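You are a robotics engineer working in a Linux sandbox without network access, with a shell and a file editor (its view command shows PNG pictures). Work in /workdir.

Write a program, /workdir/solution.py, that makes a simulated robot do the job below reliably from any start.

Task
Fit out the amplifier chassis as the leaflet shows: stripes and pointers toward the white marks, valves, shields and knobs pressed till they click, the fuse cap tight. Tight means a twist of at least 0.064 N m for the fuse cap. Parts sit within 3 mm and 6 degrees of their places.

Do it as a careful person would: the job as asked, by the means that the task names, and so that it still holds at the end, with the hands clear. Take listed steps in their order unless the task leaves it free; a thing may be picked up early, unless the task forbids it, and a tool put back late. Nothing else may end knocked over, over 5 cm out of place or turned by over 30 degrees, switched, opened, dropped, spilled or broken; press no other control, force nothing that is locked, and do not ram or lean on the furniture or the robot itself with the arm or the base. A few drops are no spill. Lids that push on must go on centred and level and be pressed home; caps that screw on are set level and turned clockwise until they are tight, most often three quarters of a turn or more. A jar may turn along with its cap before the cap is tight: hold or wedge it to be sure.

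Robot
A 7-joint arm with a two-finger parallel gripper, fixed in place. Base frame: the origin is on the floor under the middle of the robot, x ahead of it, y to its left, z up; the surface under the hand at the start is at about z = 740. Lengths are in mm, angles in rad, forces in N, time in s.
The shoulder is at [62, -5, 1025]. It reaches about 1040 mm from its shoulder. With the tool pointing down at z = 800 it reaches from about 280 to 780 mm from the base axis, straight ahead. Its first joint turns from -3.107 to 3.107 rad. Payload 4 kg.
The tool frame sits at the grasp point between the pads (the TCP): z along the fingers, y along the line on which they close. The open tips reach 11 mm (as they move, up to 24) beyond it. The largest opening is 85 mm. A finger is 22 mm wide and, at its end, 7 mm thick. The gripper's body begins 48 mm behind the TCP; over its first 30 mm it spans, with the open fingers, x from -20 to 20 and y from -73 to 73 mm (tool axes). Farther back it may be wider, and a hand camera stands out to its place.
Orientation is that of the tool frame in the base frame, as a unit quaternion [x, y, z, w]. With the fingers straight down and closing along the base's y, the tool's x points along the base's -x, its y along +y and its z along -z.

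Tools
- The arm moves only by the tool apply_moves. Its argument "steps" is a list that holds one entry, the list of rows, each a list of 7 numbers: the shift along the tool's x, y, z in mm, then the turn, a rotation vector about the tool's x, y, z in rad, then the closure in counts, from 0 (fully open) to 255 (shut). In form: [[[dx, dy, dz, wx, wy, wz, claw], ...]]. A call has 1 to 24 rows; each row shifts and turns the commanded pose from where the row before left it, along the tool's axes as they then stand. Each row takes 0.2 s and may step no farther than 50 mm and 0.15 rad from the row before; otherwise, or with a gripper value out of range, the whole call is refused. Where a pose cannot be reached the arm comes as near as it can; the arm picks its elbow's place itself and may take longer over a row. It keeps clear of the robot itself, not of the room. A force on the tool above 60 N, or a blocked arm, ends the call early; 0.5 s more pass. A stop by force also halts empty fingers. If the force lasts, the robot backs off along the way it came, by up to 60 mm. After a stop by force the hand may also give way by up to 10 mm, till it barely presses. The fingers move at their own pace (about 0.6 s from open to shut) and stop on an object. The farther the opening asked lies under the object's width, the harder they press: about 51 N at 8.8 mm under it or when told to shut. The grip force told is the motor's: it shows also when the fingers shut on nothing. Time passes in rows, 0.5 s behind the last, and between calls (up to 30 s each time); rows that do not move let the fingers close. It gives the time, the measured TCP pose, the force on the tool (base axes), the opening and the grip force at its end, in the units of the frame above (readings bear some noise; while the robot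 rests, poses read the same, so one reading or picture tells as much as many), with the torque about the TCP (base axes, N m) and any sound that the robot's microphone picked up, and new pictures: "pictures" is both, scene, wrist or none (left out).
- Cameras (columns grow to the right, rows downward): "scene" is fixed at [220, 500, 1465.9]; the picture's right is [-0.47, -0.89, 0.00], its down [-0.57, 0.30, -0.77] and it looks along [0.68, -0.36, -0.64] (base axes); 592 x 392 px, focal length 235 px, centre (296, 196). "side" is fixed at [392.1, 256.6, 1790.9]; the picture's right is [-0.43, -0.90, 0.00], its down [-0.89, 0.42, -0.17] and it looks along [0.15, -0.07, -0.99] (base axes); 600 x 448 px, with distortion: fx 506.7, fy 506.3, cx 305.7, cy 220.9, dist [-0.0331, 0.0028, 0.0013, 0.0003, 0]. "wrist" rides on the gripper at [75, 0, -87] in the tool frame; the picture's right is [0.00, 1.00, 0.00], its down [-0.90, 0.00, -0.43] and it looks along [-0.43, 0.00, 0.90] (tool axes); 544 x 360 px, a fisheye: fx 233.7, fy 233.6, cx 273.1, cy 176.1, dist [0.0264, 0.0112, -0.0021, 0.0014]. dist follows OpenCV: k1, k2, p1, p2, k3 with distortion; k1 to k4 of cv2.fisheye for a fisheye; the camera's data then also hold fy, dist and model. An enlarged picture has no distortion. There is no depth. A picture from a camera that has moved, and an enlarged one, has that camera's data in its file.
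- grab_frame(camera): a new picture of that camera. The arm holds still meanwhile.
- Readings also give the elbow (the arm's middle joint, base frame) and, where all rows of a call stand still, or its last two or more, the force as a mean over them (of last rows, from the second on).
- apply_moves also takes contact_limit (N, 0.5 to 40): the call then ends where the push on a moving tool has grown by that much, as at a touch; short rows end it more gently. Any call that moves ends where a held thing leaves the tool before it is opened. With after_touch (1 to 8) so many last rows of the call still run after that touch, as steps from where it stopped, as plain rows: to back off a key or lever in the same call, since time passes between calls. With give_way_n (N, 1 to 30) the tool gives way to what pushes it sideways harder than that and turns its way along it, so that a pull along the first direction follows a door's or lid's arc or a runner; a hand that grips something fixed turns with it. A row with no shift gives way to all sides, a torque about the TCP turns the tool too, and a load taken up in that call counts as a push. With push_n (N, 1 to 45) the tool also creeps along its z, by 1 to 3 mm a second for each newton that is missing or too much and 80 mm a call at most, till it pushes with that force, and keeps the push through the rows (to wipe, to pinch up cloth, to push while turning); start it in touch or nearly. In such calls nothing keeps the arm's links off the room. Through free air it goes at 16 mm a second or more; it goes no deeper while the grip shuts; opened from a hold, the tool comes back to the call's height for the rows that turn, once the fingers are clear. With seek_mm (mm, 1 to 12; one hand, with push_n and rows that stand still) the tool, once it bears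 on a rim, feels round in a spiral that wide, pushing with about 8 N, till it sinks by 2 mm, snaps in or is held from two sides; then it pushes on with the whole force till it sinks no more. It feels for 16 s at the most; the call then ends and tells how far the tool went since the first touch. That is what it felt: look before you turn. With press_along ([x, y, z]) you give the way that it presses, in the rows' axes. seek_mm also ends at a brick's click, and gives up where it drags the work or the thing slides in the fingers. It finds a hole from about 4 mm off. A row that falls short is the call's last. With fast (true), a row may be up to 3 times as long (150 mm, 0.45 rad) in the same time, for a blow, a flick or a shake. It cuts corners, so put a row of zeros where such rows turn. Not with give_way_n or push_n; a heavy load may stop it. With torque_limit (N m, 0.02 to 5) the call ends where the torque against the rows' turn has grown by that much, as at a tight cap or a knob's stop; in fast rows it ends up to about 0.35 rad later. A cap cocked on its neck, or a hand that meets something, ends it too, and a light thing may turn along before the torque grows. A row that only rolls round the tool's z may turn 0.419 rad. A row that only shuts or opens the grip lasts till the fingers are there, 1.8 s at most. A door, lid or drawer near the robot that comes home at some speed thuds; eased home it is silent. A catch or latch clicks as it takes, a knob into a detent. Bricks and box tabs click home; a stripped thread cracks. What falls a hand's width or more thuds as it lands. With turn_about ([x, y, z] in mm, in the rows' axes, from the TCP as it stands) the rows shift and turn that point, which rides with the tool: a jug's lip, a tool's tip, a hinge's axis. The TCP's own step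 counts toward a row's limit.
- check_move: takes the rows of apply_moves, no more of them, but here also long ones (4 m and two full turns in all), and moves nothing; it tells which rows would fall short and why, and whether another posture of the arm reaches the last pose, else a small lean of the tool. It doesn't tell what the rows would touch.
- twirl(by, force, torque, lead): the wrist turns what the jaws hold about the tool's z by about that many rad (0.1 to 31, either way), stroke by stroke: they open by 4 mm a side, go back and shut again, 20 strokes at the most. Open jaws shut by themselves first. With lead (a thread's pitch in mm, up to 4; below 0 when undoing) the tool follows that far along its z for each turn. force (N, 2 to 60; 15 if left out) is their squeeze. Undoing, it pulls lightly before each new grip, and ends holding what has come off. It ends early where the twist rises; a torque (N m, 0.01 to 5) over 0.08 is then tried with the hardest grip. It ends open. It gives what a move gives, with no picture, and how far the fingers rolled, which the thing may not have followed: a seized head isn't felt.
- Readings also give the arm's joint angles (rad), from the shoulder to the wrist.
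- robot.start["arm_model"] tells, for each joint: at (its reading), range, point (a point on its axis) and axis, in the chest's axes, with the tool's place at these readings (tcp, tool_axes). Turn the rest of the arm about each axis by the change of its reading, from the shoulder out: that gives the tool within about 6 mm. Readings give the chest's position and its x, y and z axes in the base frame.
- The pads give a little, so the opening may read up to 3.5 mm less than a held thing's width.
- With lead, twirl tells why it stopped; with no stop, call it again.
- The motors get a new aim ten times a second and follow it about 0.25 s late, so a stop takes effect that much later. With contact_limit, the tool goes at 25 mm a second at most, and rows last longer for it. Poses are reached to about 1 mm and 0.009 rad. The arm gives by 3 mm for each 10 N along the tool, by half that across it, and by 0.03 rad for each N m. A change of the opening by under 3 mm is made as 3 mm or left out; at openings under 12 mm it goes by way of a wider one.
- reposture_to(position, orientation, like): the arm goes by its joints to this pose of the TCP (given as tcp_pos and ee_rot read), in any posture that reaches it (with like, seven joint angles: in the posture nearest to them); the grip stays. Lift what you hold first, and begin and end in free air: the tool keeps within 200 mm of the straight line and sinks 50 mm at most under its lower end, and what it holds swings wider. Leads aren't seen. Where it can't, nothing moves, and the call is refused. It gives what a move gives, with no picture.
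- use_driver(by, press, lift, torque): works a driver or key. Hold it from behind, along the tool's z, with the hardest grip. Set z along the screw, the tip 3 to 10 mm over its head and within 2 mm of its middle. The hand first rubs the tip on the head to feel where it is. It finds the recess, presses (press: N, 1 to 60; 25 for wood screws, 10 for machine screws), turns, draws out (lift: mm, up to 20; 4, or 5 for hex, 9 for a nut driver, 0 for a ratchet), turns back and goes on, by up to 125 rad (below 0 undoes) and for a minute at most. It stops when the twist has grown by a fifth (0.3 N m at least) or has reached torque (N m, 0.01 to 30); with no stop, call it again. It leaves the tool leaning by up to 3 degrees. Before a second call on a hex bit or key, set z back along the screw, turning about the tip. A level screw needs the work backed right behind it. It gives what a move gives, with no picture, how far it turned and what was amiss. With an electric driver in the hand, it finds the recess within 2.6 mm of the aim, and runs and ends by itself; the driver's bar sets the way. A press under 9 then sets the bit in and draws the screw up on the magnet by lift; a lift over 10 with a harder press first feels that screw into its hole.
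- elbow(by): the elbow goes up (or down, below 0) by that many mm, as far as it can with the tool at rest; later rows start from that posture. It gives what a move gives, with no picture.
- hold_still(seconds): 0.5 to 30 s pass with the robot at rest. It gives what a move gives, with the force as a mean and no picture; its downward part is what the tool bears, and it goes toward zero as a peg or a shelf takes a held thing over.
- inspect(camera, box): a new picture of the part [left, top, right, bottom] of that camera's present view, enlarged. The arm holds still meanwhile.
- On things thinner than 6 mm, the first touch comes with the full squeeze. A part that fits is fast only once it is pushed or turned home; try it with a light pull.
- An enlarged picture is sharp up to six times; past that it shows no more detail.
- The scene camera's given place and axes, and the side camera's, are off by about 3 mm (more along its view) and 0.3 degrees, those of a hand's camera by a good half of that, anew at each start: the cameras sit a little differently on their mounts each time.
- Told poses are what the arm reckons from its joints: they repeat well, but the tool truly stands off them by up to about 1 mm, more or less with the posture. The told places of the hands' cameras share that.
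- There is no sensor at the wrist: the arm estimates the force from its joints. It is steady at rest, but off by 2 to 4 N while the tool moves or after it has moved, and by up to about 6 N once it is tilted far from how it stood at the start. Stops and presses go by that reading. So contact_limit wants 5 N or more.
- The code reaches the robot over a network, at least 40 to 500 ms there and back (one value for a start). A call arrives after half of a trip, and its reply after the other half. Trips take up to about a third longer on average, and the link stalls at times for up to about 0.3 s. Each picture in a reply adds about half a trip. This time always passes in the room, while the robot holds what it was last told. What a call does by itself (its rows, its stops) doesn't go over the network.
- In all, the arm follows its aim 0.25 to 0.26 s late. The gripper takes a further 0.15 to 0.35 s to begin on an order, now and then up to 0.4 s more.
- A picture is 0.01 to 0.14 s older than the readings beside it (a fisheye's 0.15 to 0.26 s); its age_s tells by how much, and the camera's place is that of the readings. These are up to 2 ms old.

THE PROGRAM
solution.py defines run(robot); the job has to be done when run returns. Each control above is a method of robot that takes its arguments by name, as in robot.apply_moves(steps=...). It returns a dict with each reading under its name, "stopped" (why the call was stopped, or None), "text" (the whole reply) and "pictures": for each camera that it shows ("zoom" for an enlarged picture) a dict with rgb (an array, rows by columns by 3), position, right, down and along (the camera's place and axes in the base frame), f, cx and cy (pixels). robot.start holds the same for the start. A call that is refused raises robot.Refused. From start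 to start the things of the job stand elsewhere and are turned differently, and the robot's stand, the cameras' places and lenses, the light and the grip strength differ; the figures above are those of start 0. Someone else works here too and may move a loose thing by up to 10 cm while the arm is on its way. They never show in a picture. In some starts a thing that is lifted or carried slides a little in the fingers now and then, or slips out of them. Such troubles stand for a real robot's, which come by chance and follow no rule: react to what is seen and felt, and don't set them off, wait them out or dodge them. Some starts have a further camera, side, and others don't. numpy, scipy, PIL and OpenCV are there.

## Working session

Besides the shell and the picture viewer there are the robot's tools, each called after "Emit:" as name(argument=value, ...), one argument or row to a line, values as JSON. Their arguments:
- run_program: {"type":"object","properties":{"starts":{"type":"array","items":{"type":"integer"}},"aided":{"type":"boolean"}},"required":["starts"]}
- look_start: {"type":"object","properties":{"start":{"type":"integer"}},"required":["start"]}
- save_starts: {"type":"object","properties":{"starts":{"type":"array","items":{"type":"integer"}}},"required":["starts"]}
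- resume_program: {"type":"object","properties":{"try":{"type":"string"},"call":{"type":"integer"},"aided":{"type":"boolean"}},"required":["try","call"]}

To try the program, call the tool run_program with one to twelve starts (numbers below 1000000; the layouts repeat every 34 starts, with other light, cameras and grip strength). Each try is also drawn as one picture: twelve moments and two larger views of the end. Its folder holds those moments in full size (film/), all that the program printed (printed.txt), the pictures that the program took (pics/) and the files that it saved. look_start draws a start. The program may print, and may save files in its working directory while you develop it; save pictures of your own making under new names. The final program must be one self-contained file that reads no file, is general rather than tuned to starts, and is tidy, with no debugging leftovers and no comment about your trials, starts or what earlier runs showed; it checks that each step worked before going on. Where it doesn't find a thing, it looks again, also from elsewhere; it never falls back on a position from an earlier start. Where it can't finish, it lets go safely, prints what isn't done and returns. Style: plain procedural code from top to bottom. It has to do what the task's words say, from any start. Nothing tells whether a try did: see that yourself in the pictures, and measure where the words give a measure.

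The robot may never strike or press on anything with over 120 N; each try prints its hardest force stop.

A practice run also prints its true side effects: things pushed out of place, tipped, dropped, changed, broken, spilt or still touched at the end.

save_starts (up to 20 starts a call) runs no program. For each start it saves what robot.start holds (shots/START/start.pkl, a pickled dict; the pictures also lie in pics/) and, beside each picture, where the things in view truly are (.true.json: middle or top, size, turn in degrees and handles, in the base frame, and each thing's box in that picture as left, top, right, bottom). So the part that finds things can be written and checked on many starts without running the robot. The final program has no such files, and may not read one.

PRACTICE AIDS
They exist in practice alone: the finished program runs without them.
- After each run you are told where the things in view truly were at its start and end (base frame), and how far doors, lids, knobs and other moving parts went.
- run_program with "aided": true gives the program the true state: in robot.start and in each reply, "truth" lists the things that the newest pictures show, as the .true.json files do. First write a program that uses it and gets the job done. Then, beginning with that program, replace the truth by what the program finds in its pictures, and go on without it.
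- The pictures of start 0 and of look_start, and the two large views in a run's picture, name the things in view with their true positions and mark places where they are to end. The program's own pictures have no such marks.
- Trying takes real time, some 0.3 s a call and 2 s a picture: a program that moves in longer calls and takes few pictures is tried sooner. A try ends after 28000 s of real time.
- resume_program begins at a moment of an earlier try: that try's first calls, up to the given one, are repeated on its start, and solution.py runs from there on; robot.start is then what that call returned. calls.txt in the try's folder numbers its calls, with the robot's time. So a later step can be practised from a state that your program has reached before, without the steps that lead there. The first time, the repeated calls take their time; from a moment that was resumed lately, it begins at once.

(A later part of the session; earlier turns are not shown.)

```bash
cd /workdir && cat src/i_work.py
```

```text
# ---------------------------------------------------------------- handling the parts

def widest_opening(tool, width, solids):
    """How far the fingers can open around a part of that width."""
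    openings = np.minimum(width + np.array([12, 9, 7, 5]), 85)
    return next((opening for opening in openings if hand_room(tool[None], opening, solids)[0] > 2), openings[-1])


def approach(tool):
    """Goes from above to a tool pose, the last stretch along the fingers. Tells whether it got there, or all but."""
    for backs in ((40, 8), ()):
        if not any(move(tool @ pose(-back * Z), step=10, contact_limit=9)['stopped'] for back in backs):
            settle(tool)
        if not state['reply']['stopped']:
            break
        note('met', (inverse(tool) @ state['tool'])[:3, 3], state['reply']['ft_force'])
        send([[0, 0, -1.5, 0, 0, 0]])
        if not 3 < np.linalg.norm(state['tool'][:3, 3] - tool[:3, 3]) < 42:
            break
    return np.linalg.norm(state['tool'][:3, 3] - tool[:3, 3]) < 3


def reach_for(part, hold, width):
    """Brings the open fingers round the part, after a last look at it. Gives the part's pose in the tool's frame."""
    kind, tool = part['kind'], part['pose'] @ hold
    for looks in range(2):
        set_fingers(widest_opening(tool, width, scene_solids(part)))
        go_near(tool, 40, 0)
        seen = still_there(part, [snap(centre_of(part), LENGTH[kind] + 60)], 0.5 * LIKELY[kind])
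        if seen is not None:
            tool = shifted(tool, (carry(seen, middle_of(kind)) - centre_of(part)) * (0.8, 0.8, 0))
        if seen is not None or looks:
            break
        if still_there(part, close_views(part, 2), 0.8 * SURE[kind]) is None:
            examine(part)
            raise Trouble('the %s is no longer where it was' % kind)
    if not approach(tool):
        withdraw(40, 0)
        examine(part)
        raise Trouble('the hand met something on its way to the %s' % kind)
    if kind == 'fuse' and not stands(part):
        move(shifted(state['tool'], -3 * Z), step=1, contact_limit=6)
    return shifted(inverse(hold), (inverse(state['tool']) @ tool)[:3, 3] * (1, 0, 1))


def pick(part, grasp):
    """Grasps the part, checks the grip by its width, and lifts it."""
    table = grasps(part['kind'])
    hold, width = table['tool'][grasp], table['width'][grasp[1]]
    part['misses'].append((part['pose'] @ hold)[:3, :3])
    grip, opening = reach_for(part, hold, width), state['opening']
    gripped = set_fingers(0)['gripper_width']
    note('gripped', part['kind'], gripped, width)
    if not width - 3.6 < gripped < width + 3:
        set_fingers(opening)
        withdraw(40, 0)
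        examine(part)
        raise Trouble('the fingers did not close on the %s as planned' % part['kind'])
    part['misses'].clear()
    state.update({'held': part, 'grip': grip, 'hold width': width})
    withdraw(0, 40)


def measure_grip(trust):
    """Looks at how the part sits between the fingers. A slip has to suit the picture that many times better than none."""
    kind, place = state['held']['kind'], state['tool'] @ state['grip']
    views = [snap(carry(place, middle_of(kind)), LENGTH[kind] + 40)]
    cover(views, solids_of(state['chassis']))
    tool, pads = views[0]['tool'], (tip_reach(state['hold width']) - 8) * Z
    best = refine(kind, (tool @ state['grip'])[None], views, [1.5, 1, 1, 0.7, 0.5, 0.4, 0.4],
                  freedom_of((0.8, 0.4, 0.8), (0.004, 0.012, 0.004), tool[:3, :3]))
    pitch = 1.2 if kind == 'fuse' else 3
    x, z, swing = grid(np.arange(-12, 12.1, pitch), np.arange(-18, 18.1, pitch), np.arange(-88, 89, 2 + 2 * pitch) * DEG).T
    seeds = tool @ pose(pads + np.c_[x, 0 * x, z], spin(swing, Y)) @ pose(-pads) @ state['grip']
    seeds = seeds[(side_view(kind, inverse(tool) @ seeds) > 22 * DEG) | (LENGTH[kind] < 30)]
    best = np.r_[best, sift(kind, seeds, views, pitch / 2, 0.4, 60, freedom_of((2, 0.3, 2), (0.004, 0.06, 0.004), tool[:3, :3]))]
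    grips, merit = inverse(tool) @ best, merit_of(kind, best, views, 0.4)
    slides = carry(inverse(grips), pads) - carry(inverse(state['grip']), pads)
    merit *= (np.sin(side_view(kind, grips)) / 0.7) ** (kind == 'fuse')
    merit /= 1 + np.sum((slides / (14, 14, 40)) ** 2, 1)
    plain = (merit > 0.2) & ((side_view(kind, grips) > 22 * DEG) | (LENGTH[kind] < 30))
    choice = np.argmax(np.r_[trust * merit[0], (merit * plain)[1:]])
    note('grip', kind, merit[:3], choice, side_view(kind, grips[choice]) / DEG, inverse(state['grip']) @ grips[choice], best[choice], views)
    if plain[choice]:
        state['grip'] = grips[choice]
    if kind in STRIPED:
        signs, facing = stripe_signs(views[0], tool @ state['grip'])
        seen = np.max(signs * (facing > 0.5)) > 0.8
        note('stripe in hand', signs.max(), facing[np.argmax(signs)], facing[108], turn_to_stripe(signs ** 2 + 1e-9))
        if seen:
            state['grip'] = state['grip'] @ turn_to_stripe(signs ** 2)
        state['held']['marked'] = seen or (state['held']['marked'] and not choice)


def foot_height(place):
    return ((state['tool'] @ state['grip'])[:3, 3] - place[:3, 3])[2]


def let_go(place):
    """Opens the fingers, leaves the part at that place, and backs away."""
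    part = state['held']
    set_fingers(widest_opening(state['tool'], state['hold width'], scene_solids()))
    part['pose'], state['held'] = place, None
    withdraw(40, 0)


def tool_for(place, rolls_freely):
    """The tool pose that brings the held part to the place, turned as little as may be."""
    if rolls_freely:
        off = place[:3, :3].T @ (state['tool'] @ state['grip'])[:3, :3]
        place = place @ pose(axes=spin(np.arctan2(off[1, 0] - off[0, 1], off[0, 0] + off[1, 1])))
    tool = place @ inverse(state['grip'])
    if hand_room(tool[None], state['hold width'], scene_solids())[0] < -1 or joints_like(tool, joints_now())[1][0] < 0:
        raise Trouble('the %s has shifted too far in the fingers' % state['held']['kind'])
    return tool


def put_down(place):
    """Lowers the held part till it touches the table, lets go, and looks where it has come to rest."""
    part = state['held']
    go_near(place @ inverse(state['grip']), 0, 30)
    measure_grip(1.4)
    tool = tool_for(place, False)
    move(shifted(tool, 8 * Z), step=10, contact_limit=9)
    move(shifted(tool, -6 * Z), step=1.5, contact_limit=7)
    check_hold()
    note('put down', foot_height(place), state['reply']['ft_force'])
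    let_go(state['tool'] @ state['grip'])
    if not examine(part):
        raise Trouble('the %s did not stay where it was put' % part['kind'])


def sight_seat(seat):
    """The seat's pose as it shows from where the hand is; None if the chassis seems to have moved."""
    chassis, part = state['chassis'], state['held']
    views = [snap(carry(chassis['pose'], [0.8 * seat['at'][0], 0.4 * seat['at'][1], 0]), 240)]
    cover(views, scene_solids(chassis)[1:] + solids_of(dict(part, pose=state['tool'] @ state['grip'])))
    fitted = refine('chassis', chassis['pose'][None], views, [2, 1.4, 1, 0.7, 0.5, 0.5], freedom_of((1.3, 1.3, 0.3), (0, 0, 0.003)))
    edges, _, shown = agreement('chassis', fitted, views, 0.7)
    note('chassis', edges, shown, (inverse(chassis['pose']) @ fitted[0])[:3, 3], fitted[0], views)
    if edges[0] > 0.15:
        return fitted[0] @ inverse(chassis['pose']) @ seat_pose(seat)
    return seat_pose(seat) if edges[0] > 0.5 * shown[0] else None


def lower_into(tool, kind):
    """Lowers the held part till it touches, in legs that each make good the error of the one before."""
    for height in sorted({ENTRY[kind] + 15, ENTRY[kind] + 8, ENTRY[kind] + 3, min(ENTRY[kind], 14) + 3}, reverse=True):
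        if state['tool'][2, 3] > tool[2, 3] + height and move(shifted(tool, height * Z), step=5, contact_limit=9)['stopped']:
            return
    note('poised', (state['tool'] @ state['grip'] - tool @ state['grip'])[:3, 3])
    move(shifted(tool, -2 * (kind != 'fuse') * Z), step=2.2, contact_limit=7)


def enter(place, kind, attempt):
    """Lowers the held part into its place and presses it home, feeling round for the way in. Tells whether it surely went in."""
    state['heard'] = ''
    tool = tool_for(place, kind not in KEYED)
    nudges = (1.3 + 0.65 * attempt) * heading((np.array([0, 3, 1, 4, 2, 5]) + attempt / 2) * 60 * DEG)
    for nudge in [np.zeros(3), *nudges][:7 if kind in STRIPED else 1]:
        if nudge.any():
            move(shifted(state['tool'], 4 * Z))
            move(shifted(tool, nudge + (ENTRY[kind] + 9) * Z))
        lower_into(shifted(tool, nudge), kind)
        note('touched', foot_height(place), (state['tool'] @ state['grip'] - place)[:2, 3])
        if attempt and kind not in STRIPED and foot_height(place) > ENTERED[kind]:
            down = (-state['tool'][2, :3]).tolist()
            send([[0] * 6], push_n=10, seek_mm=1 + 2 * attempt, press_along=down)
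            note('sought', foot_height(place), state['reply']['stopped'], state['reply'].get('the tool went since the first touch'))
            send([[0] * 6] * 4, push_n=2, press_along=down)
            move(shifted(tool, (state['tool'] @ state['grip'] - place)[:3, 3]), contact_limit=9)
        check_hold()
        sank = abs(foot_height(place)) < ENTERED[kind] and np.linalg.norm((state['tool'] @ state['grip'] - place)[:2, 3]) < 5
        if kind in ('fuse', 'cap'):
            return sank or press(tool[2, 3] + 2.5, -np.inf, 13, 13)
        forces = (12, 28) if kind in STRIPED else (19, 28 if kind in VALVES else 48)
        if press(tool[2, 3] - 5, tool[2, 3] + ENTERED[kind], *forces) or foot_height(place) < ENTERED[kind]:
            break
    return sank or 'snap' in state['heard']


def install(seat, place):
    """Takes the held part to its seat and leaves it there, pressed home if the grip allows."""
    part, kind, hold = state['held'], seat['kind'], inverse(seat_pose(seat)) @ place
    for attempt in range(3):
        if not attempt or place is None:
            go_near(seat_pose(seat) @ hold @ inverse(state['grip']), 0, ENTRY[kind] + 20)
        measure_grip(1.15 if attempt else 1.4)
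        if kind in STRIPED and not part['marked']:
            raise Trouble('the stripe of the %s valve is out of sight' % kind)
        place = sight_seat(seat)
        if place is None:
            relocate(state['chassis'])
            continue
        inside = enter(place, kind, attempt)
        if not inside:
            part['marked'] = False
            measure_grip(1.15 if kind not in ('fuse', 'cap') else 1.6)
            off = inverse(place) @ state['tool'] @ state['grip']
            inside = -8 < off[2, 3] < ENTERED[kind] and np.hypot(off[0, 3], off[1, 3]) < 2.8 and off[2, 2] > 0.99
        note('height', inside, state['heard'], inverse(place) @ state['tool'] @ state['grip'])
        if inside:
            let_go(place)
            part['seat'], seat['part'], seat['done'] = seat, part, 'snap' in state['heard']
            return
        withdraw(0, ENTRY[kind] + 15)
    raise Trouble('the %s would not go into its seat' % kind)


def press_from_above(seat):
    """Presses a part that sits loosely in its seat with the shut finger tips."""
    part = seat['part']
    tools, merit = (array[0] for array in tip_poses(carry(part['pose'], LENGTH[part['kind']] * Z)[None], 0.0))
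    gaps = hand_room(shifted(tools, -3 * Z), 0, scene_solids(*[other['part'] for other in state['seats'] if other['at'] == seat['at']]))
    merit = np.where(gaps > 1, merit + 0.2 * gaps + best_joints(tools, scene_solids(), 30)[1], -np.inf)
    if not np.isfinite(merit.max()):
        return
    tool = tools[np.argmax(merit)]
    set_fingers(0)
    go_near(tool, 0, 30)
    settle(shifted(tool, 6 * Z))
    state['heard'] = ''
    if move(shifted(tool, -9 * Z), step=2, contact_limit=7)['stopped']:
        seat['done'] = press(tool[2, 3] - 10, np.inf, 48, 48)
    withdraw(0, 30)


def screw_upright(part, hold):
    """Screws the cap down with the wrist. Tells whether it came tight; a cap that binds early is undone again."""
    reach_for(part, hold, 18.3)
    rolled = 0.0
    for _ in range(3):
        reply = take_in(state['robot'].twirl(by=14, force=20, torque=0.1, lead=1.5))
        rolled += reply.get('fingers rolled', 0)
        note('twirl', reply.get('fingers rolled'), reply['stopped'], reply.get('heard'))
        if reply['stopped']:
            break
    if rolled < 4:
        take_in(state['robot'].twirl(by=-rolled - 1, force=20, lead=-1.5))
    return 'twist' in str(reply['stopped']) and rolled >= 4


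def screw_aslant(part, hold, stroke):
    """Swings the leaning hand round the cap, stroke by stroke, in a light grip that slips on a tight cap. Tells whether it got that far."""
    axis = carry(reach_for(part, hold, 18.3), middle_of('cap'))
    start, rolled, rows = state['tool'], 0.0, int(np.ceil(stroke / 0.07))
    row = -stroke / rows * np.r_[1.5 / (2 * np.pi) * start[2, :3], start[2, :3]]
    for _ in range(int(24 / stroke)):
        set_fingers(14)
        note('closed', state['reply']['gripper_width'], state['reply']['grasp_force'], state['reply']['ft_force'], state['reply']['ft_torque'])
        send([row] * rows, turn_about=axis.tolist(), torque_limit=0.45)
        rolled += Rotation.from_matrix(start[:3, :3].T @ state['tool'][:3, :3]).magnitude()
        note('stroke', rolled, state['reply']['stopped'], state['reply']['ft_force'], state['reply']['ft_torque'])
        set_fingers(30)
        if rolled > 16:
            return True
        move(shifted(start, -min(1.5 * rolled / (2 * np.pi), 3) * Z))
        settle(shifted(start, -min(1.5 * rolled / (2 * np.pi), 3) * Z))
    return False


def tighten(seat):
    """Screws the cap down till it is tight, with the hand upright if the arm reaches that far."""
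    part, table = seat['part'], grasps('cap')
    merit = grasp_merit('cap', shifted(part['pose'], -4 * Z), scene_solids(part), 30, table['hold'] == 0) + table['worth']
    merit -= 0.1 * np.linalg.norm(table['tool'][..., :2, 3], axis=-1)
    for steps in (0, 6, 5, 4, 3, 2):
        least = np.min([np.roll(merit, k, 0) for k in range(steps + 1)], 0)
        least[(table['tool'][..., 2, 2] < -0.999) == bool(steps)] = -np.inf
        if np.isfinite(least.max()):
            hold = table['tool'][np.unravel_index(np.argmax(least), least.shape)]
            note('tighten', steps, least.max(), hold)
            seat['done'] = screw_aslant(part, hold, steps * 15 * DEG) if steps else screw_upright(part, hold)
            set_fingers(30)
            return withdraw(0, 40)
    raise Trouble('the cap is out of reach')


def sits_in(seat):
    """Whether a close look shows the seat's part in it, turned the right way."""
    part, kind = seat['part'], seat['kind']
    if not examine(part, 0.6):
        return False
    off = inverse(seat_pose(seat)) @ part['pose']
    aside = np.linalg.norm(carry(off, (kind == 'fuse') * LENGTH[kind] * Z)[:2])
    note('sits', off)
    turned_right = kind not in KEYED or (abs(off[1, 0]) < 4 * DEG and off[0, 0] > 0 and (part['marked'] or kind not in STRIPED))
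    return aside < 3.5 and off[2, 3] < ENTERED[kind] + 1 and stands(part) and turned_right


def finish(seat):
    """Completes a part that has been left in its seat."""
    part = state['busy with'] = seat['part']
    if not sits_in(seat):
        part['seat'] = seat['part'] = None
        raise Trouble('the %s does not sit right' % part['kind'])
    if part['kind'] == 'fuse':
        seat['done'] = True
    elif part['kind'] == 'cap':
        tighten(seat)
    else:
        press_from_above(seat)
    if not seat['done']:
        part['seat'] = seat['part'] = None
        raise Trouble('the %s did not go home' % part['kind'])


def push_out(part):
    """Pushes a part that the hand cannot grasp into the open."""
    plan = plan_push(part)
    if plan is None:
        lose(part, centre_of(part))
        raise Trouble('the hand cannot get at the %s' % part['kind'])
    tool, shift = plan
    note('push', shift, tool)
    set_fingers(0)
    go_near(tool, 40, 0)
    if approach(tool):
        move(shifted(tool, shift), step=5, contact_limit=14)
        note('pushed', state['reply']['stopped'], state['tool'][:3, 3] - tool[:3, 3])
        move(shifted(state['tool'], -3 * unit(shift)))
    centre = centre_of(part) + 0.8 * (state['tool'][:3, 3] - tool[:3, 3]) * (1, 1, 0)
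    withdraw(40, 0)
    lose(part, centre)
    part['misses'].clear()
    part['mishaps'] += 0.5


def choose_move(parts, seats):
    """A part and its plan: straight to a seat, else to a better resting pose, else a neighbour out of the way, else none."""
    for direct in (True, False):
        for part in parts:
            plan = plan_move(part, seats, direct)
            if plan is not None and (not direct or plan[0] > -1 - part['moves'] or part['kind'] == 'fuse'):
                return part, plan
    part = min(parts, key=lambda part: part['mishaps'])
    points = carry(part['pose'], skin(part['kind']))
    for other in located():
        near = min(distance(points, solid).min() for solid in solids_of(other)) < 20
        if near and other is not part and other['seat'] is None and not stands(other):
            plan = plan_move(other, [], False)
            if plan is not None:
                return other, plan
    return part, None


def carry_out(part, grasp, place, seat):
    note('plan', part['kind'], grasp, grasps(part['kind'])['tool'][grasp], seat and seat['at'])
    part['moves'] += 1
    pick(part, grasp)
    if seat is None:
        put_down(place)
    else:
        install(seat, place)


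def advance(seats):
    """Does the next thing that brings a part nearer to one of these open seats. Tells whether there was a part for them."""
    for seat in seats:
        if seat['part'] is not None:
            finish(seat)
            return True
    kinds = [seat['kind'] for seat in seats]
    for part in state['parts']:
        if ONLY and part['kind'] not in ONLY: continue
        while part['pose'] is None and (part['hunts'] < 2 or part['kind'] in kinds) and hunt(part):
            pass
    parts = sorted((part for part in located() if part['seat'] is None and part['kind'] in kinds),
                   key=lambda part: (part['moves'], stands(part)))
    if not parts:
        return False
    part, plan = choose_move(parts, seats)
    state['busy with'] = part
    if plan is None:
        push_out(part)
    else:
        carry_out(part, *plan[1:])
    return True


def free_the_hand():
    """Lays down whatever the hand holds, as gently as it can, and raises the hand."""
    part = state['held']
    if part is not None:
        for spot in free_spots(state['tool'][:3, 3], 3):
            options = pose(spot, ROLLS[:, None] @ spin(np.arange(-90, 91, 15) * DEG, X) @ state['tool'][:3, :3]).reshape(-1, 4, 4)
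            options = shifted(options, -(carry(options @ state['grip'], skin(part['kind']))[..., 2].min(1) - spot[2])[:, None] * Z)
            tilt = abs((options @ state['grip'])[:, 2, 2])
            merit = best_joints(options, scene_solids(), 40, joints_now())[1] - 6 * np.minimum(tilt, np.sqrt(np.maximum(1 - tilt ** 2, 0)))
            merit[hand_room(options, min(state['hold width'] + 8, 85), scene_solids()) < 1] = -np.inf
            if np.isfinite(merit.max()):
                try:
                    go_near(options[np.argmax(merit)], 0, 30)
                    break
                except Trouble:
                    pass
    if state['held'] is not None:
        move(shifted(state['tool'], -250 * Z), step=5, contact_limit=7)
        let_go(state['tool'] @ state['grip'])
        examine(part)
    withdraw(0, 0)


# ---------------------------------------------------------------- the job

# the leaflet's steps, and what has to be in place under a part before it goes on
STEPS = (('rectifier', 'power'), ('preamp',), ('shield',), ('fuse',), ('cap',), ('knob',))
UNDER = {'shield': 'preamp', 'cap': 'fuse'}


def begin(robot):
    """Sets up what is known at the start."""
    seats = [dict(kind=kind, at=at, part=None, done=False) for kind, places in (
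        ('rectifier', BIG_SOCKETS[2:]), ('power', BIG_SOCKETS[:2]), ('preamp', SMALL_SOCKETS), ('shield', SMALL_SOCKETS),
        ('fuse', [HOLDER]), ('cap', [HOLDER]), ('knob', SHAFTS)) for at in places]
    parts = [dict(kind=seat['kind'], pose=None, seat=None, hunts=0, mishaps=0, moves=0, misses=[]) for seat in seats]
    fixtures = {name: dict(kind=name, pose=None) for name in FIXTURES}
    state.clear()
    state.update(fixtures, robot=robot, seats=seats, parts=parts, things=list(fixtures.values()) + parts, cloths=[], held=None,
                 opening=85, heard='', table=TABLE, headroom=290, lens=robot.start['pictures']['wrist'], eye_fix=np.eye(4),
                 hand_fix=np.zeros(3), aspects={}, grasps={}, dice=np.random.default_rng(0))
    state['hold width'], state['busy with'] = 0, parts[0]
    take_in(robot.start)
    state['shoulder'] = np.array(robot.start['chest position']) + robot.start['arm_model']['point'][0][0] * X
    state['eye'] = inverse(state['tool']) @ camera_pose(state['lens'])


def open_seats(kinds):
    """The seats for these kinds of part that are still to be filled and have all that goes under them."""
    waiting = [seat for seat in state['seats'] if not seat['done']]
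    return [seat for seat in waiting if seat['kind'] in kinds
            and not any(other['at'] == seat['at'] and other['kind'] == UNDER.get(seat['kind']) for other in waiting)]


def work():
    """Takes the leaflet's steps in their order. After a mishap of any kind the hand is freed and the step is planned anew."""
    for kinds in STEPS:
        if ONLY and kinds[0] not in ONLY: continue
        for _ in range(30):
            checkpoint()
            if not open_seats(kinds):
                break
            try:
                free_the_hand()
                if not advance(open_seats(kinds)):
                    break
            except Exception as trouble:
                print('Trying again: %s.' % trouble)
                state['busy with']['mishaps'] += 1


def run(robot):
    begin(robot)
    try:
        if not restore():
            survey()
        work()
    except (Trouble, robot.Refused) as trouble:
        print('Stopping: %s.' % trouble)
    free_the_hand()
    for seat in state['seats']:
        if not seat['done']:
            print('Not done: the %s at %s on the chassis.' % (seat['kind'], seat['at']))
```

```bash
cd /workdir && cat src/d_moves.py src/h_plan.py
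```

```text
# ---------------------------------------------------------------- moving

def take_in(reply):
    """Keeps the readings of a reply."""
    state['reply'] = reply
    state['heard'] += str(reply.get('heard', ''))
    state['tool'] = pose(reply['tcp_pos'], Rotation.from_quat(reply['ee_rot']).as_matrix()) @ pose(state['hand_fix'])
    return reply


def counts(width):
    """The closure that gives this opening."""
    return float(np.interp(-width, [-85.1, -64.0, -41.7, -21.6, 0], [0, 65, 130, 190, 255]))


def send(rows, **options):
    rows = [[float(v) for v in row] + [round(counts(state['opening']))] for row in rows]
    return take_in(state['robot'].apply_moves(steps=[rows], **options))


def move(target, step=30.0, swing=0.12, **options):
    """Goes along a straight line, in rows of the given length."""
    start = state['tool']
    way = target[:3, 3] - start[:3, 3]
    twist = Rotation.from_matrix(start[:3, :3].T @ target[:3, :3]).as_rotvec()
    n = max(1, int(np.ceil(max(np.linalg.norm(way) / step, np.linalg.norm(twist) / swing))))
    rows = [[*(start[:3, :3] @ turn(twist * i / n)).T @ way / n, *twist / n] for i in range(n)]
    for first in range(0, n, 24):
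        reply = send(rows[first:first + 24], **options)
        if reply['stopped']:
            break
    return reply


def set_fingers(width):
    state['opening'] = width
    return send([[0] * 6])


def joints_now():
    return np.array(state['reply']['joint angles'])


def joints_like(tools, joints):
    """The joint angles, and their slack, for tool poses near a posture."""
    return arm_joints(tools.reshape(-1, 4, 4), joints[2], np.sign(joints[5]))


def check_hold():
    """Makes sure that the held part, if any, is still between the fingers."""
    part = state['held']
    if part is not None and state['reply']['gripper_width'] < 0.75 * state['hold width'] - 2:
        state['held'] = None
        lose(part, state['tool'][:3, 3])
        raise Trouble('the %s slipped out of the fingers' % part['kind'])


def canopy():
    """The space in which parts might stand unnoticed."""
    solids = [block(-2000, 2000, -2000, 2000, 0, state['table'] + state['headroom'])]
    if state['rack']['pose'] is not None and any(part['pose'] is None for part in state['parts'] if part['kind'] in VALVES):
        solids += [(state['rack']['pose'] @ T, half, is_round) for T, half, is_round in [block(-55, 55, -90, 90, 0, 115)]]
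    return solids


def raised_joints(joints, rise):
    """The posture with the wrist that much higher, and drawn in where the arm is too short for it."""
    tool, _, wrist = arm_shape(joints)
    reach = wrist[0] + rise * Z - state['shoulder']
    longest = max(715, np.linalg.norm(wrist[0] - state['shoulder']))
    flat = np.hypot(reach[0], reach[1])
    pull = min(0, np.sqrt(max(longest ** 2 - reach[2] ** 2, 0)) - flat)
    raised = joints.copy()
    tool = shifted(tool, rise * Z + pull * unit(reach * (1, 1, 0)))
    options = [arm_joints(tool, joints[2], flip)[0][0] for flip in (1, -1)]
    option = min(options, key=lambda q: abs(q - joints).sum())
    raised[:4] = option[:4]
    if abs(option - joints).max() < 1.2:
        raised = option
    return np.clip(raised, 0.03 - JOINT_LIMIT, JOINT_LIMIT - 0.03)


def plan_way(goal):
    """Postures that lead to the goal through free air, or None."""
    spheres, start = load_spheres(state['reply']['gripper_width']), joints_now()

    def is_free(route, solids, least):
        path = np.vstack([a + np.linspace(0, 1, int(abs(b - a).max() / 0.025) + 2)[:, None] * (b - a) for a, b in zip(route, route[1:])])
        tools = arm_shape(path)[0]
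        gaps = np.minimum(clearance(tools, *spheres, solids, worst=-np.inf), arm_clearance(path, solids))
        need = [gaps[end] - 2 + 0.25 * np.linalg.norm((tools - tools[end])[:, :2, 3], axis=1) for end in (0, -1)]
        return (gaps >= np.minimum(np.minimum(*need), least)).all()

    routes = [[start, goal]]
    for rise in (50, 110, 190, 300, 420):
        up, over = raised_joints(start, rise), raised_joints(goal, rise)
        routes += [[start, up, goal], [start, over, goal], [start, up, over, goal]]
    return next((route for route in routes if is_free(route, canopy(), 5) and is_free(route, scene_solids(), 22)), None)


def swing_to(joints, target):
    """Goes by the joints to a posture, in legs so short that the tool goes almost straight. Tells whether it got there."""
    start = joints_now()
    path = arm_shape(np.linspace(start, joints, 21))[0][:, :3, 3]
    stray = np.linalg.norm(path - np.linspace(path[0], path[-1], 21), axis=1).max()
    if stray < 130 and path[:, 2].min() > path[[0, -1], 2].min() - 30 and abs(joints - start).max() < 3:
        try:
            take_in(state['robot'].reposture_to(position=target[:3, 3].tolist(), like=joints.tolist(),
                                                orientation=Rotation.from_matrix(target[:3, :3]).as_quat().tolist()))
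            check_hold()
            return not state['reply']['stopped'] and abs(joints_now() - joints).max() < 0.5
        except state['robot'].Refused:
            if abs(joints - start).max() < 0.4:
                return False
    middle = (start + joints) / 2
    return swing_to(middle, arm_shape(middle)[0][0]) and swing_to(joints, target)


def travel(target, joints):
    """Takes the tool through free air to a pose, in the given posture. Tells whether it got there."""
    route = plan_way(joints)
    if route is None or not all(swing_to(stop, arm_shape(stop)[0][0]) for stop in route[1:-1]):
        return False
    return swing_to(joints, target) and np.linalg.norm(state['tool'][:3, 3] - target[:3, 3]) < 6


def travel_to_any(tools, merit):
    """Goes to the best of these tool poses that can be reached, well clear of everything. Tells whether there was one."""
    solids, spheres = scene_solids() + canopy(), load_spheres(state['reply']['gripper_width'])
    joints, ease = best_joints(tools, solids, 0, joints_now())
    order = np.argsort(-merit - ease)[:np.isfinite(ease).sum()]
    for some in np.array_split(order, len(order) // 300 + 1):
        for i in some[clearance(tools[some], *spheres, solids, 16.0) > 15][:30:5]:
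            if travel(tools[i], joints[i]):
                return True
    return False


def clear_above(tool, joints, least):
    """The nearest pose above the tool's at which the hand is well clear, or the highest that the arm reaches; and its posture."""
    tools = shifted(tool, np.arange(0, least + 130, 10)[:, None] * Z)
    postures, slack = joints_like(tools, joints)
    count = max(np.cumprod((slack > min(0.02, slack[0] - 0.01)) & (abs(postures - postures[0]).max(1) < 1.2)).sum(), 1)
    gaps = clearance(tools[:count], *load_spheres(state['opening'] or state['hold width']), scene_solids())
    clear = np.flatnonzero((gaps > 24) & (10 * np.arange(count) >= least))
    i = clear[0] if len(clear) else count - 1
    return tools[i], postures[i]


def go_near(tool, back, rise):
    """Goes through free air to a place that far back along the fingers from a tool pose, and at least that far above it."""
    near = tool @ pose(-back * Z)
    for _ in range(3):
        joints, ease = best_joints(tool[None], scene_solids(), 30, joints_now())
        if np.isfinite(ease[0]) and travel(*clear_above(near, joints[0], rise)):
            return
        travel_to_any(pose(state['shoulder'] + 480 * heading(joints[0, 0]) + 30 * Z, ROLLS @ spin(np.pi, X)), np.zeros(len(ROLLS)))
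    raise Trouble('no free way for the arm')


def withdraw(back, rise):
    """Backs away along the fingers, then goes up till the hand is well clear."""
    if back:
        move(state['tool'] @ pose(-back * Z), step=12)
    move(clear_above(state['tool'], joints_now(), rise)[0], step=15)
    check_hold()


def press(floor, entered, light, full):
    """Pushes straight down, harder and harder, till something clicks or the tool is at the floor; then eases off.

    The light force isn't exceeded by much above the height at which a part has entered its seat, nor the full force below it.
    """
    start, aim, force = state['tool'], np.zeros(6), 12
    for _ in range(20):
        before, borne, astray = state['tool'][2, 3], state['reply']['ft_force'][2], np.linalg.norm((state['tool'] - start)[:2, 3])
        if 'snap' in state['heard'] or before < floor or borne > (full if before < entered else light) or astray > 3.5 or force > 85:
            force = 0
        step = np.r_[0, 0, before - start[2, 3], 0, 0, 0] - give_of(joints_now(), force * Z) - aim
        aim += step
        if send([(step.reshape(2, 3) @ start[:3, :3]).ravel() / 3] * 3)['stopped'] or not force:
            break
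        note('lean', force, state['tool'][:3, 3] - start[:3, 3], state['reply']['ft_force'], state['heard'])
        force += 8 * (state['tool'][2, 3] > before - 1.5)
    return 'snap' in state['heard']


def settle(target):
    """Goes to a pose as exactly as the arm can, ready to stop at a touch."""
    for _ in range(3):
        if np.linalg.norm(state['tool'][:3, 3] - target[:3, 3]) < 0.35 or move(target, step=5, contact_limit=9)['stopped']:
            break
    check_hold()


# ---------------------------------------------------------------- choosing grasps

# lines on a part along which the pads can bear: both ends, the way they close, the width there, and a preference
HOLDS = {
    'rectifier': [((0, 0, 58), (0, 0, 75), X, 38.4, 0), ((0, 0, 11), (0, 0, 32), X, 31.4, 0)],
    'power': [((0, 0, 35), (0, 0, 77), X, 28.6, 0), ((0, 0, 11), (0, 0, 32), X, 31.4, -0.2)],
    'preamp': [((0, 0, 9), (0, 0, 49), X, 20.8, 0), ((-4, 0, 30.5), (4, 0, 30.5), Z, 61, -1.5)],
    'shield': [((0, 0, 0), (0, 0, 64), X, 27.4, 0), ((-10, 0, 32.5), (10, 0, 32.5), Z, 65, -0.7)],
    'fuse': [((0, 0, 20), (0, 0, 32), X, 6.3, 0), ((0, 0, 0), (0, 0, 20), X, 6.3, -1)],
    'cap': [((0, 0, 0), (0, 0, 17), X, 18.3, 0), ((-7, 0, 9), (7, 0, 9), Z, 18, -0.5)],
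    'knob': [((0, -3.8, 17), (0, 11.9, 17), X, 9.4, 1.0), ((0, 0, 4), (0, 0, 12.5), X, 15.6, 0),
             ((0, -3.35, 12.5), (0, -3.35, 17.5), Y, 30.5, -0.1), ((0, 0, 0), (0, 0, 3.1), X, 21, -0.6),
             ((0, -4, 10), (0, 9, 10), Z, 20, -0.3), ((0, -3.9, 0), (0, -3.9, 7), Y, 29.6, -1.2)],
}
ROLLS = spin(np.arange(24) * 15 * DEG)
# the heights of a part's foot at which it meets its seat, and below which it has found its way in
ENTRY = dict(rectifier=12, power=12, preamp=8, shield=61, fuse=18, cap=11, knob=14)
ENTERED = dict(rectifier=8.2, power=8.2, preamp=4.3, shield=4.5, fuse=7, cap=3.5, knob=7)
# how far from upright a part's axis is when it lies on the table
LYING = dict(rectifier=87 * DEG, power=91.5 * DEG, preamp=90 * DEG, shield=90 * DEG, fuse=90 * DEG, cap=90 * DEG, knob=102 * DEG)


def hold_options(kind, a, b, across, width):
    """Tool poses (in the part's frame) that put the pads on a line, and how firmly each holds."""
    a, b = np.array(a, float), np.array(b, float)
    length, along, tip = np.linalg.norm(b - a), unit(b - a), tip_reach(width)
    normal = np.cross(across, along)
    leans = np.arange(0, 360 if kind == 'knob' else 181, 15) * DEG
    lean, flip, bite, slide = grid(leans, (1, -1), (2 if kind == 'fuse' else 2.5, 4.5, 7.5, 11, 16), np.arange(-16, length + 16)).T
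    inward = np.where(np.sin(lean) < -0.01, -1, 1)[:, None] * normal
    axes = axes_from(flip[:, None] * across, np.sin(lean)[:, None] * normal - np.cos(lean)[:, None] * along)
    tools = pose(a + slide[:, None] * along + (bite - 11 * abs(np.cos(lean)))[:, None] * inward - tip * axes[:, :, 2], axes)
    stations = np.arange(0.25, length, 0.5)
    local = carry(inverse(tools), a + stations[:, None] * along)
    touch = (abs(local[..., 0]) < 10.5) & (local[..., 2] < tip - 0.5) & (local[..., 2] > tip - 35)
    contact = touch.sum(1) / 2
    centres, radii, is_end = hand_spheres(width + 3)
    good = np.flatnonzero((contact >= min(9, 0.8 * length, (0.35 if kind == 'fuse' else 0.5) * width)) & ((abs(np.sin(lean)) > 0.1) | (bite == 11)))
    good = good[clearance(tools[good], centres, radii + 2.5 * ~is_end, SOLIDS[kind]) > 0.3]
    firm = np.minimum(contact, 24) / 20 + np.minimum(bite, 9) / 8
    leading = np.where(np.cos(lean) > -0.01, np.argmax(touch, 1), np.argmax(touch[:, ::-1], 1)) / 2
    bucket = np.c_[lean, flip, bite, (leading + 0.1) // max(length / 4, 2.5)]
    good = good[np.argsort(-firm[good] + 0.001 * abs(slide[good] - length / 2), kind='stable')]
    good = good[np.unique(bucket[good], axis=0, return_index=True)[1]]
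    return tools[good], firm[good]


def side_view(kind, grips):
    """How far off its axis the hand's camera sees a part that is held like this."""
    rays = carry(inverse(grips), state['eye'][:3, 3]) - 0.3 * LENGTH[kind] * Z
    return np.arccos(abs(unit(rays)[..., 2]))


def grasps(kind):
    """All the grasps of a kind of part, in rows that differ by a roll about its axis: tool poses, holds, widths and worth."""
    if kind not in state['grasps']:
        options = [hold_options(kind, *hold[:4]) for hold in HOLDS[kind]]
        tools = pose(axes=ROLLS[:1 if kind == 'knob' else None, None]) @ np.concatenate([T for T, _ in options])
        hold = np.concatenate([np.full(len(T), i) for i, (T, _) in enumerate(options)])
        width, liking = np.array([entry[3:] for entry in HOLDS[kind]])[hold].T
        worth = np.tile(np.concatenate([firm for _, firm in options]) + liking, (len(tools), 1))
        if LENGTH[kind] > 30:
            worth -= np.clip((42 * DEG - side_view(kind, inverse(tools[0]))) / (24 * DEG), 0, 1)
        if kind in STRIPED:
            worth += np.clip(-2 * unit(carry(tools, state['eye'][:3, 3]) * (1, 1, 0))[..., 1] - 0.6, 0, 1)
        if kind == 'knob':
            worth -= 0.13 * np.maximum(abs(carry(inverse(tools), 15 * Z)[..., 0]) - 5, 0)
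        state['grasps'][kind] = dict(tool=tools, hold=hold, width=width, worth=worth)
    return state['grasps'][kind]


def hand_room(tools, width, solids):
    """The least gap around the hand at these poses and on its way to them."""
    centres, radii, is_end = hand_spheres(width)
    behind = np.vstack([(centres - back * Z)[is_end | (centres[:, 0] > 40)] for back in (20, 45)])
    sizes = radii + 3.0 * ~is_end
    return clearance(tools, np.vstack([centres, behind]), np.r_[sizes, np.tile(sizes[is_end | (centres[:, 0] > 40)], 2)],
                     solids, 6.0, 0.0)


def grasp_merit(kind, place, solids, rise, wanted=True):
    """For each grasp of a part at that place, how good it is there: 0 at best, -inf where the hand or the arm can't be."""
    table = grasps(kind)
    tools = place @ table['tool']
    merit = np.where((tools[..., 2, 2] < 0.1) & wanted, -9 * np.clip(tools[..., 2, 2] + 0.49, 0, 0.3), -np.inf)
    for width in np.unique(table['width']):
        for spare, weight in ((0, 0.15), (5, 0.15), (12, 0.06)):
            some = np.isfinite(merit) & (table['width'] == width)
            gaps = hand_room(tools[some], min(width + spare, 85), solids)
            merit[some] += np.where((gaps > 0.8) | (spare > 5), weight * (np.maximum(gaps, -3) - 6), -np.inf)
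    some = np.isfinite(merit)
    merit[some] += best_joints(tools[some], solids, rise)[1]
    return merit


def variants(kind, place, merit, free):
    """The place and the grasps' merit there, for each roll about the part's axis if that is free."""
    if not free or kind == 'knob':
        return [(place, merit)]
    return [(place @ pose(axes=roll), np.roll(merit, -k, 0)) for k, roll in enumerate(ROLLS)]


def seat_options(kind, seat, solids):
    """The ways a part can sit in a seat: its pose and each grasp's merit there."""
    merit = grasp_merit(kind, seat, solids, ENTRY[kind] + 30)
    merit -= angle_between(-grasps(kind)['tool'][..., :3, 2], Z) * (0.9 if kind in ('knob', 'cap', 'fuse') else 0.5)
    return variants(kind, seat, merit, kind not in KEYED)


def free_spots(near, count):
    """Bare places on the table, within easy reach, where a part can be put down."""
    points = state['bare']
    room = np.min([distance(points + 5 * Z, solid) for solid in scene_solids()[1:]], 0)
    room = np.minimum(room, inside_table(points) - 20)
    cost = (np.linalg.norm(points - near, axis=1) + 4 * np.maximum(abs(np.linalg.norm((points - state['shoulder'])[:, :2], axis=1) - 490) - 70, 0)
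            + 8 * np.maximum(130 - room, 0))
    spots = []
    while len(spots) < count and np.isfinite(cost).any():
        spots.append(points[np.argmin(cost)])
        cost[np.linalg.norm(points - spots[-1], axis=1) < 130] = np.inf
    return spots


def resting_options(kind, spot, solids, lying):
    """The ways a part can be put down at a spot, upright or lying: its pose and each grasp's merit there."""
    if lying:
        ways = [R @ spin(side * LYING[kind], Y) for R in ROLLS[::2] for side in ((1, -1) if kind == 'knob' else (1,))]
    else:
        ways = {'knob': ROLLS[::2], 'fuse': []}.get(kind, ROLLS[:1])
    options = []
    for R in ways:
        place = pose(spot - (skin(kind) @ R.T)[:, 2].min() * Z - R @ middle_of(kind) * (1, 1, 0), R)
        options += variants(kind, place, grasp_merit(kind, place, solids, 50), True)
    return options


def best_move(start, options, bonus=0):
    """The best grasp that suits both the start and one of the options: merit, grasp and place."""
    merits = np.array([(start + merit).max() for _, merit in options]) + bonus
    place, merit = options[np.argmax(merits)]
    return merits.max(), np.unravel_index(np.argmax(start + merit), start.shape), place


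def is_open(seat, part):
    """Whether no other loose part is in the way at the seat."""
    points = carry(seat_pose(seat), skin(seat['kind']))
    return all(distance(points, solid).min() > 1 for other in located() if other is not part and other['seat'] is None
               for solid in solids_of(other))


def plan_move(part, seats, direct):
    """How to grasp the part and where to take it, as (merit, grasp, place, seat); the seat is None on the way to one."""
    kind, solids = part['kind'], scene_solids(part)
    worth, unread = grasps(kind)['worth'], kind in STRIPED and not part['marked']
    seats = [seat for seat in seats if seat['kind'] == kind and is_open(seat, part)]
    if direct and (unread or not seats):
        return None
    ends = [seat_options(kind, seat_pose(seat), solids) for seat in seats]
    if kind == 'fuse' and ends and not stands(part):
        part['pose'] = max(part['pose'], end_for_end(kind, part['pose']),
                           key=lambda place: best_move(grasp_merit(kind, place, solids, 50) + worth, ends[0])[0])
    start = grasp_merit(kind, part['pose'], solids, 50) + worth - part['mishaps'] * state['dice'].random(worth.shape[1])
    misses = sum(np.sum((part['pose'] @ grasps(kind)['tool'])[..., :3, :3] * axes, (-1, -2)) > 2.9 for axes in part['misses'])
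    start -= np.where(misses < 2, 1.5 * misses, np.inf)
    if not np.isfinite(start).any():
        return None
    if direct:
        moves = [(*best_move(start, options), seat) for options, seat in zip(ends, seats)]
        best = max(moves, key=lambda entry: entry[0])
        return best if np.isfinite(best[0]) else None
    spots = free_spots(part['pose'][:3, 3], 2)
    rests = [option for spot in spots for option in resting_options(kind, spot, solids, False)]
    onward = np.max([merit for options in ends for _, merit in options], 0) if ends and not unread else 0
    for stage in range(3):
        if stage == 1:
            rests += [option for spot in spots for option in resting_options(kind, spot, solids, True)]
        if rests:
            bonus = np.array([(merit + onward + worth).max() for _, merit in rests])
            if kind in STRIPED:
                bonus += [0.5 * place[:2, 1] @ unit((place[:3, 3] - state['shoulder'])[:2]) for place, _ in rests]
            if unread and stage < 2:
                bonus[[place[2, 2] < 0.9 for place, _ in rests]] = -np.inf
            best = best_move(start, rests, bonus)
            if np.isfinite(best[0]):
                return (*best, None)
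            if stage:
                onward = np.max([merit + extra for (_, merit), extra in zip(rests, bonus)], 0)
    return None


def tip_poses(points, yaw):
    """Tool poses, upright or leaning, that put the lowest edge of the shut finger tips at the points; and their merit."""
    lean, bearing, roll = grid(np.array([0, 14, 28, 42]) * DEG, np.arange(8) * 45 * DEG, np.arange(12) * 30 * DEG)[7 * 12:].T
    axes = turn(lean[:, None] * heading(yaw + bearing)) @ spin(yaw + roll) @ spin(np.pi, X)
    edge = np.c_[-np.clip(10 * axes[:, 2, :2], -1, 1) * (10.5, 6.5), np.full(len(axes), tip_reach(0))]
    tools = pose(points[:, None] - (axes @ edge[..., None])[..., 0], axes)
    return tools, np.broadcast_to(-1.5 * lean - 0.7 * abs(np.sin(2 * roll)), tools.shape[:2]).copy()


def push_ways(part, fixed):
    """Directions and distances that bring a wedged part into the open, the best first."""
    points, middle = skin(part['kind']), centre_of(part)
    ways = heading(np.arange(48) * 7.5 * DEG) @ state['chassis']['pose'][:3, :3].T
    lengths, foot = np.arange(0, 170, 10), carry(part['pose'], points)[:, 2].min()
    shifts = ways[:, None] * lengths[:, None]
    gaps = clearance(shifted(part['pose'], shifts.reshape(-1, 3) + 3 * Z), points, np.zeros(len(points)), fixed[1:], 5.0, -20)
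    gaps, ends = gaps.reshape(48, -1), middle + shifts
    tall = [solid for solid in scene_solids(part)[1:] if distance(np.r_[solid[0][:2, 3], foot + 3], solid) < 0 or solid[0][2, 3] > foot]
    room = sum(np.minimum(np.min([distance(ends + up * Z, solid) for solid in tall], 0) / enough, 1) for up, enough in ((0, 50), (50, 80)))
    cost = 0.35 * lengths - 100 * room + 0.6 * np.maximum(np.linalg.norm((ends - state['shoulder'])[..., :2], axis=-1) - 660, 0)
    cost += 15 * part['mishaps'] * state['dice'].random((48, 1))
    cost[(np.minimum.accumulate(gaps, 1) < min(gaps[0, 0], 0) - 2) | (lengths < 20) | (inside_table(ends + 80 * ways[:, None]) < 0)] = np.inf
    return [(ways[i], lengths[np.argmin(cost[i])]) for i in np.argsort(cost.min(1)) if np.isfinite(cost[i].min())]


def plan_push(part):
    """Where the shut fingers start, and the shift that pushes a wedged part into the open; or None."""
    solids, own, middle = scene_solids(), solids_of(part), centre_of(part)
    fixed = scene_solids(*[other for other in located() if other['seat'] is None and not stands(other)], part)
    points = carry(part['pose'], skin(part['kind'])) - middle
    centres, radii, is_end = hand_spheres(0)
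    for way, length in push_ways(part, fixed)[:24]:
        across = np.cross(Z, way)
        back, side, up = grid((17, 32, 60), (0, 0.3, -0.3, 0.6, -0.6), (2.5, 6, 11)).T
        level = middle + (side * (points @ across).max())[:, None] * across
        touch = level + (first_hit(level - 150 * way, np.tile(way, (len(level), 1)), own).clip(0, 150) - 150)[:, None] * way
        starts = touch - back[:, None] * way
        starts[:, 2] = middle[2] + np.minimum(points[:, 2].min() + up, -1)
        tools, merit = tip_poses(starts, np.arctan2(way[1], way[0]))
        travels = np.repeat(back + length - 9, tools.shape[1])
        tools, merit = tools.reshape(-1, 4, 4), (merit - (2 * abs(side) + back / 50 + up / 15)[:, None]).ravel()
        gaps = hand_room(tools, 0, solids)
        for share in np.linspace(1, 0.1, 10):
            some = np.flatnonzero(gaps > 1.2)
            along = shifted(tools[some], share * travels[some, None] * way)
            gaps[some] = np.minimum(gaps[some], clearance(along, centres, radii + 3.0 * ~is_end, fixed, 6.0, 0.0))
        some = np.flatnonzero(gaps > 1.2)
        joints, ease = best_joints(tools[some], solids, 30)
        for i in np.argsort(-(merit[some] + 0.25 * gaps[some] + ease))[:min(np.isfinite(ease).sum(), 40)]:
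            postures, slack = joints_like(shifted(tools[some[i]], travels[some[i]] * way), joints[i])
            if slack[0] > 0.06 and abs(postures[0] - joints[i]).max() < 1:
                return tools[some[i]], travels[some[i]] * way
    return None


def stands(part):
    return abs(part['pose'][2, 2]) > 0.97


def seat_pose(seat):
    return state['chassis']['pose'] @ pose([*seat['at'], {'fuse': 2, 'cap': 20}.get(seat['kind'], 0)])
```

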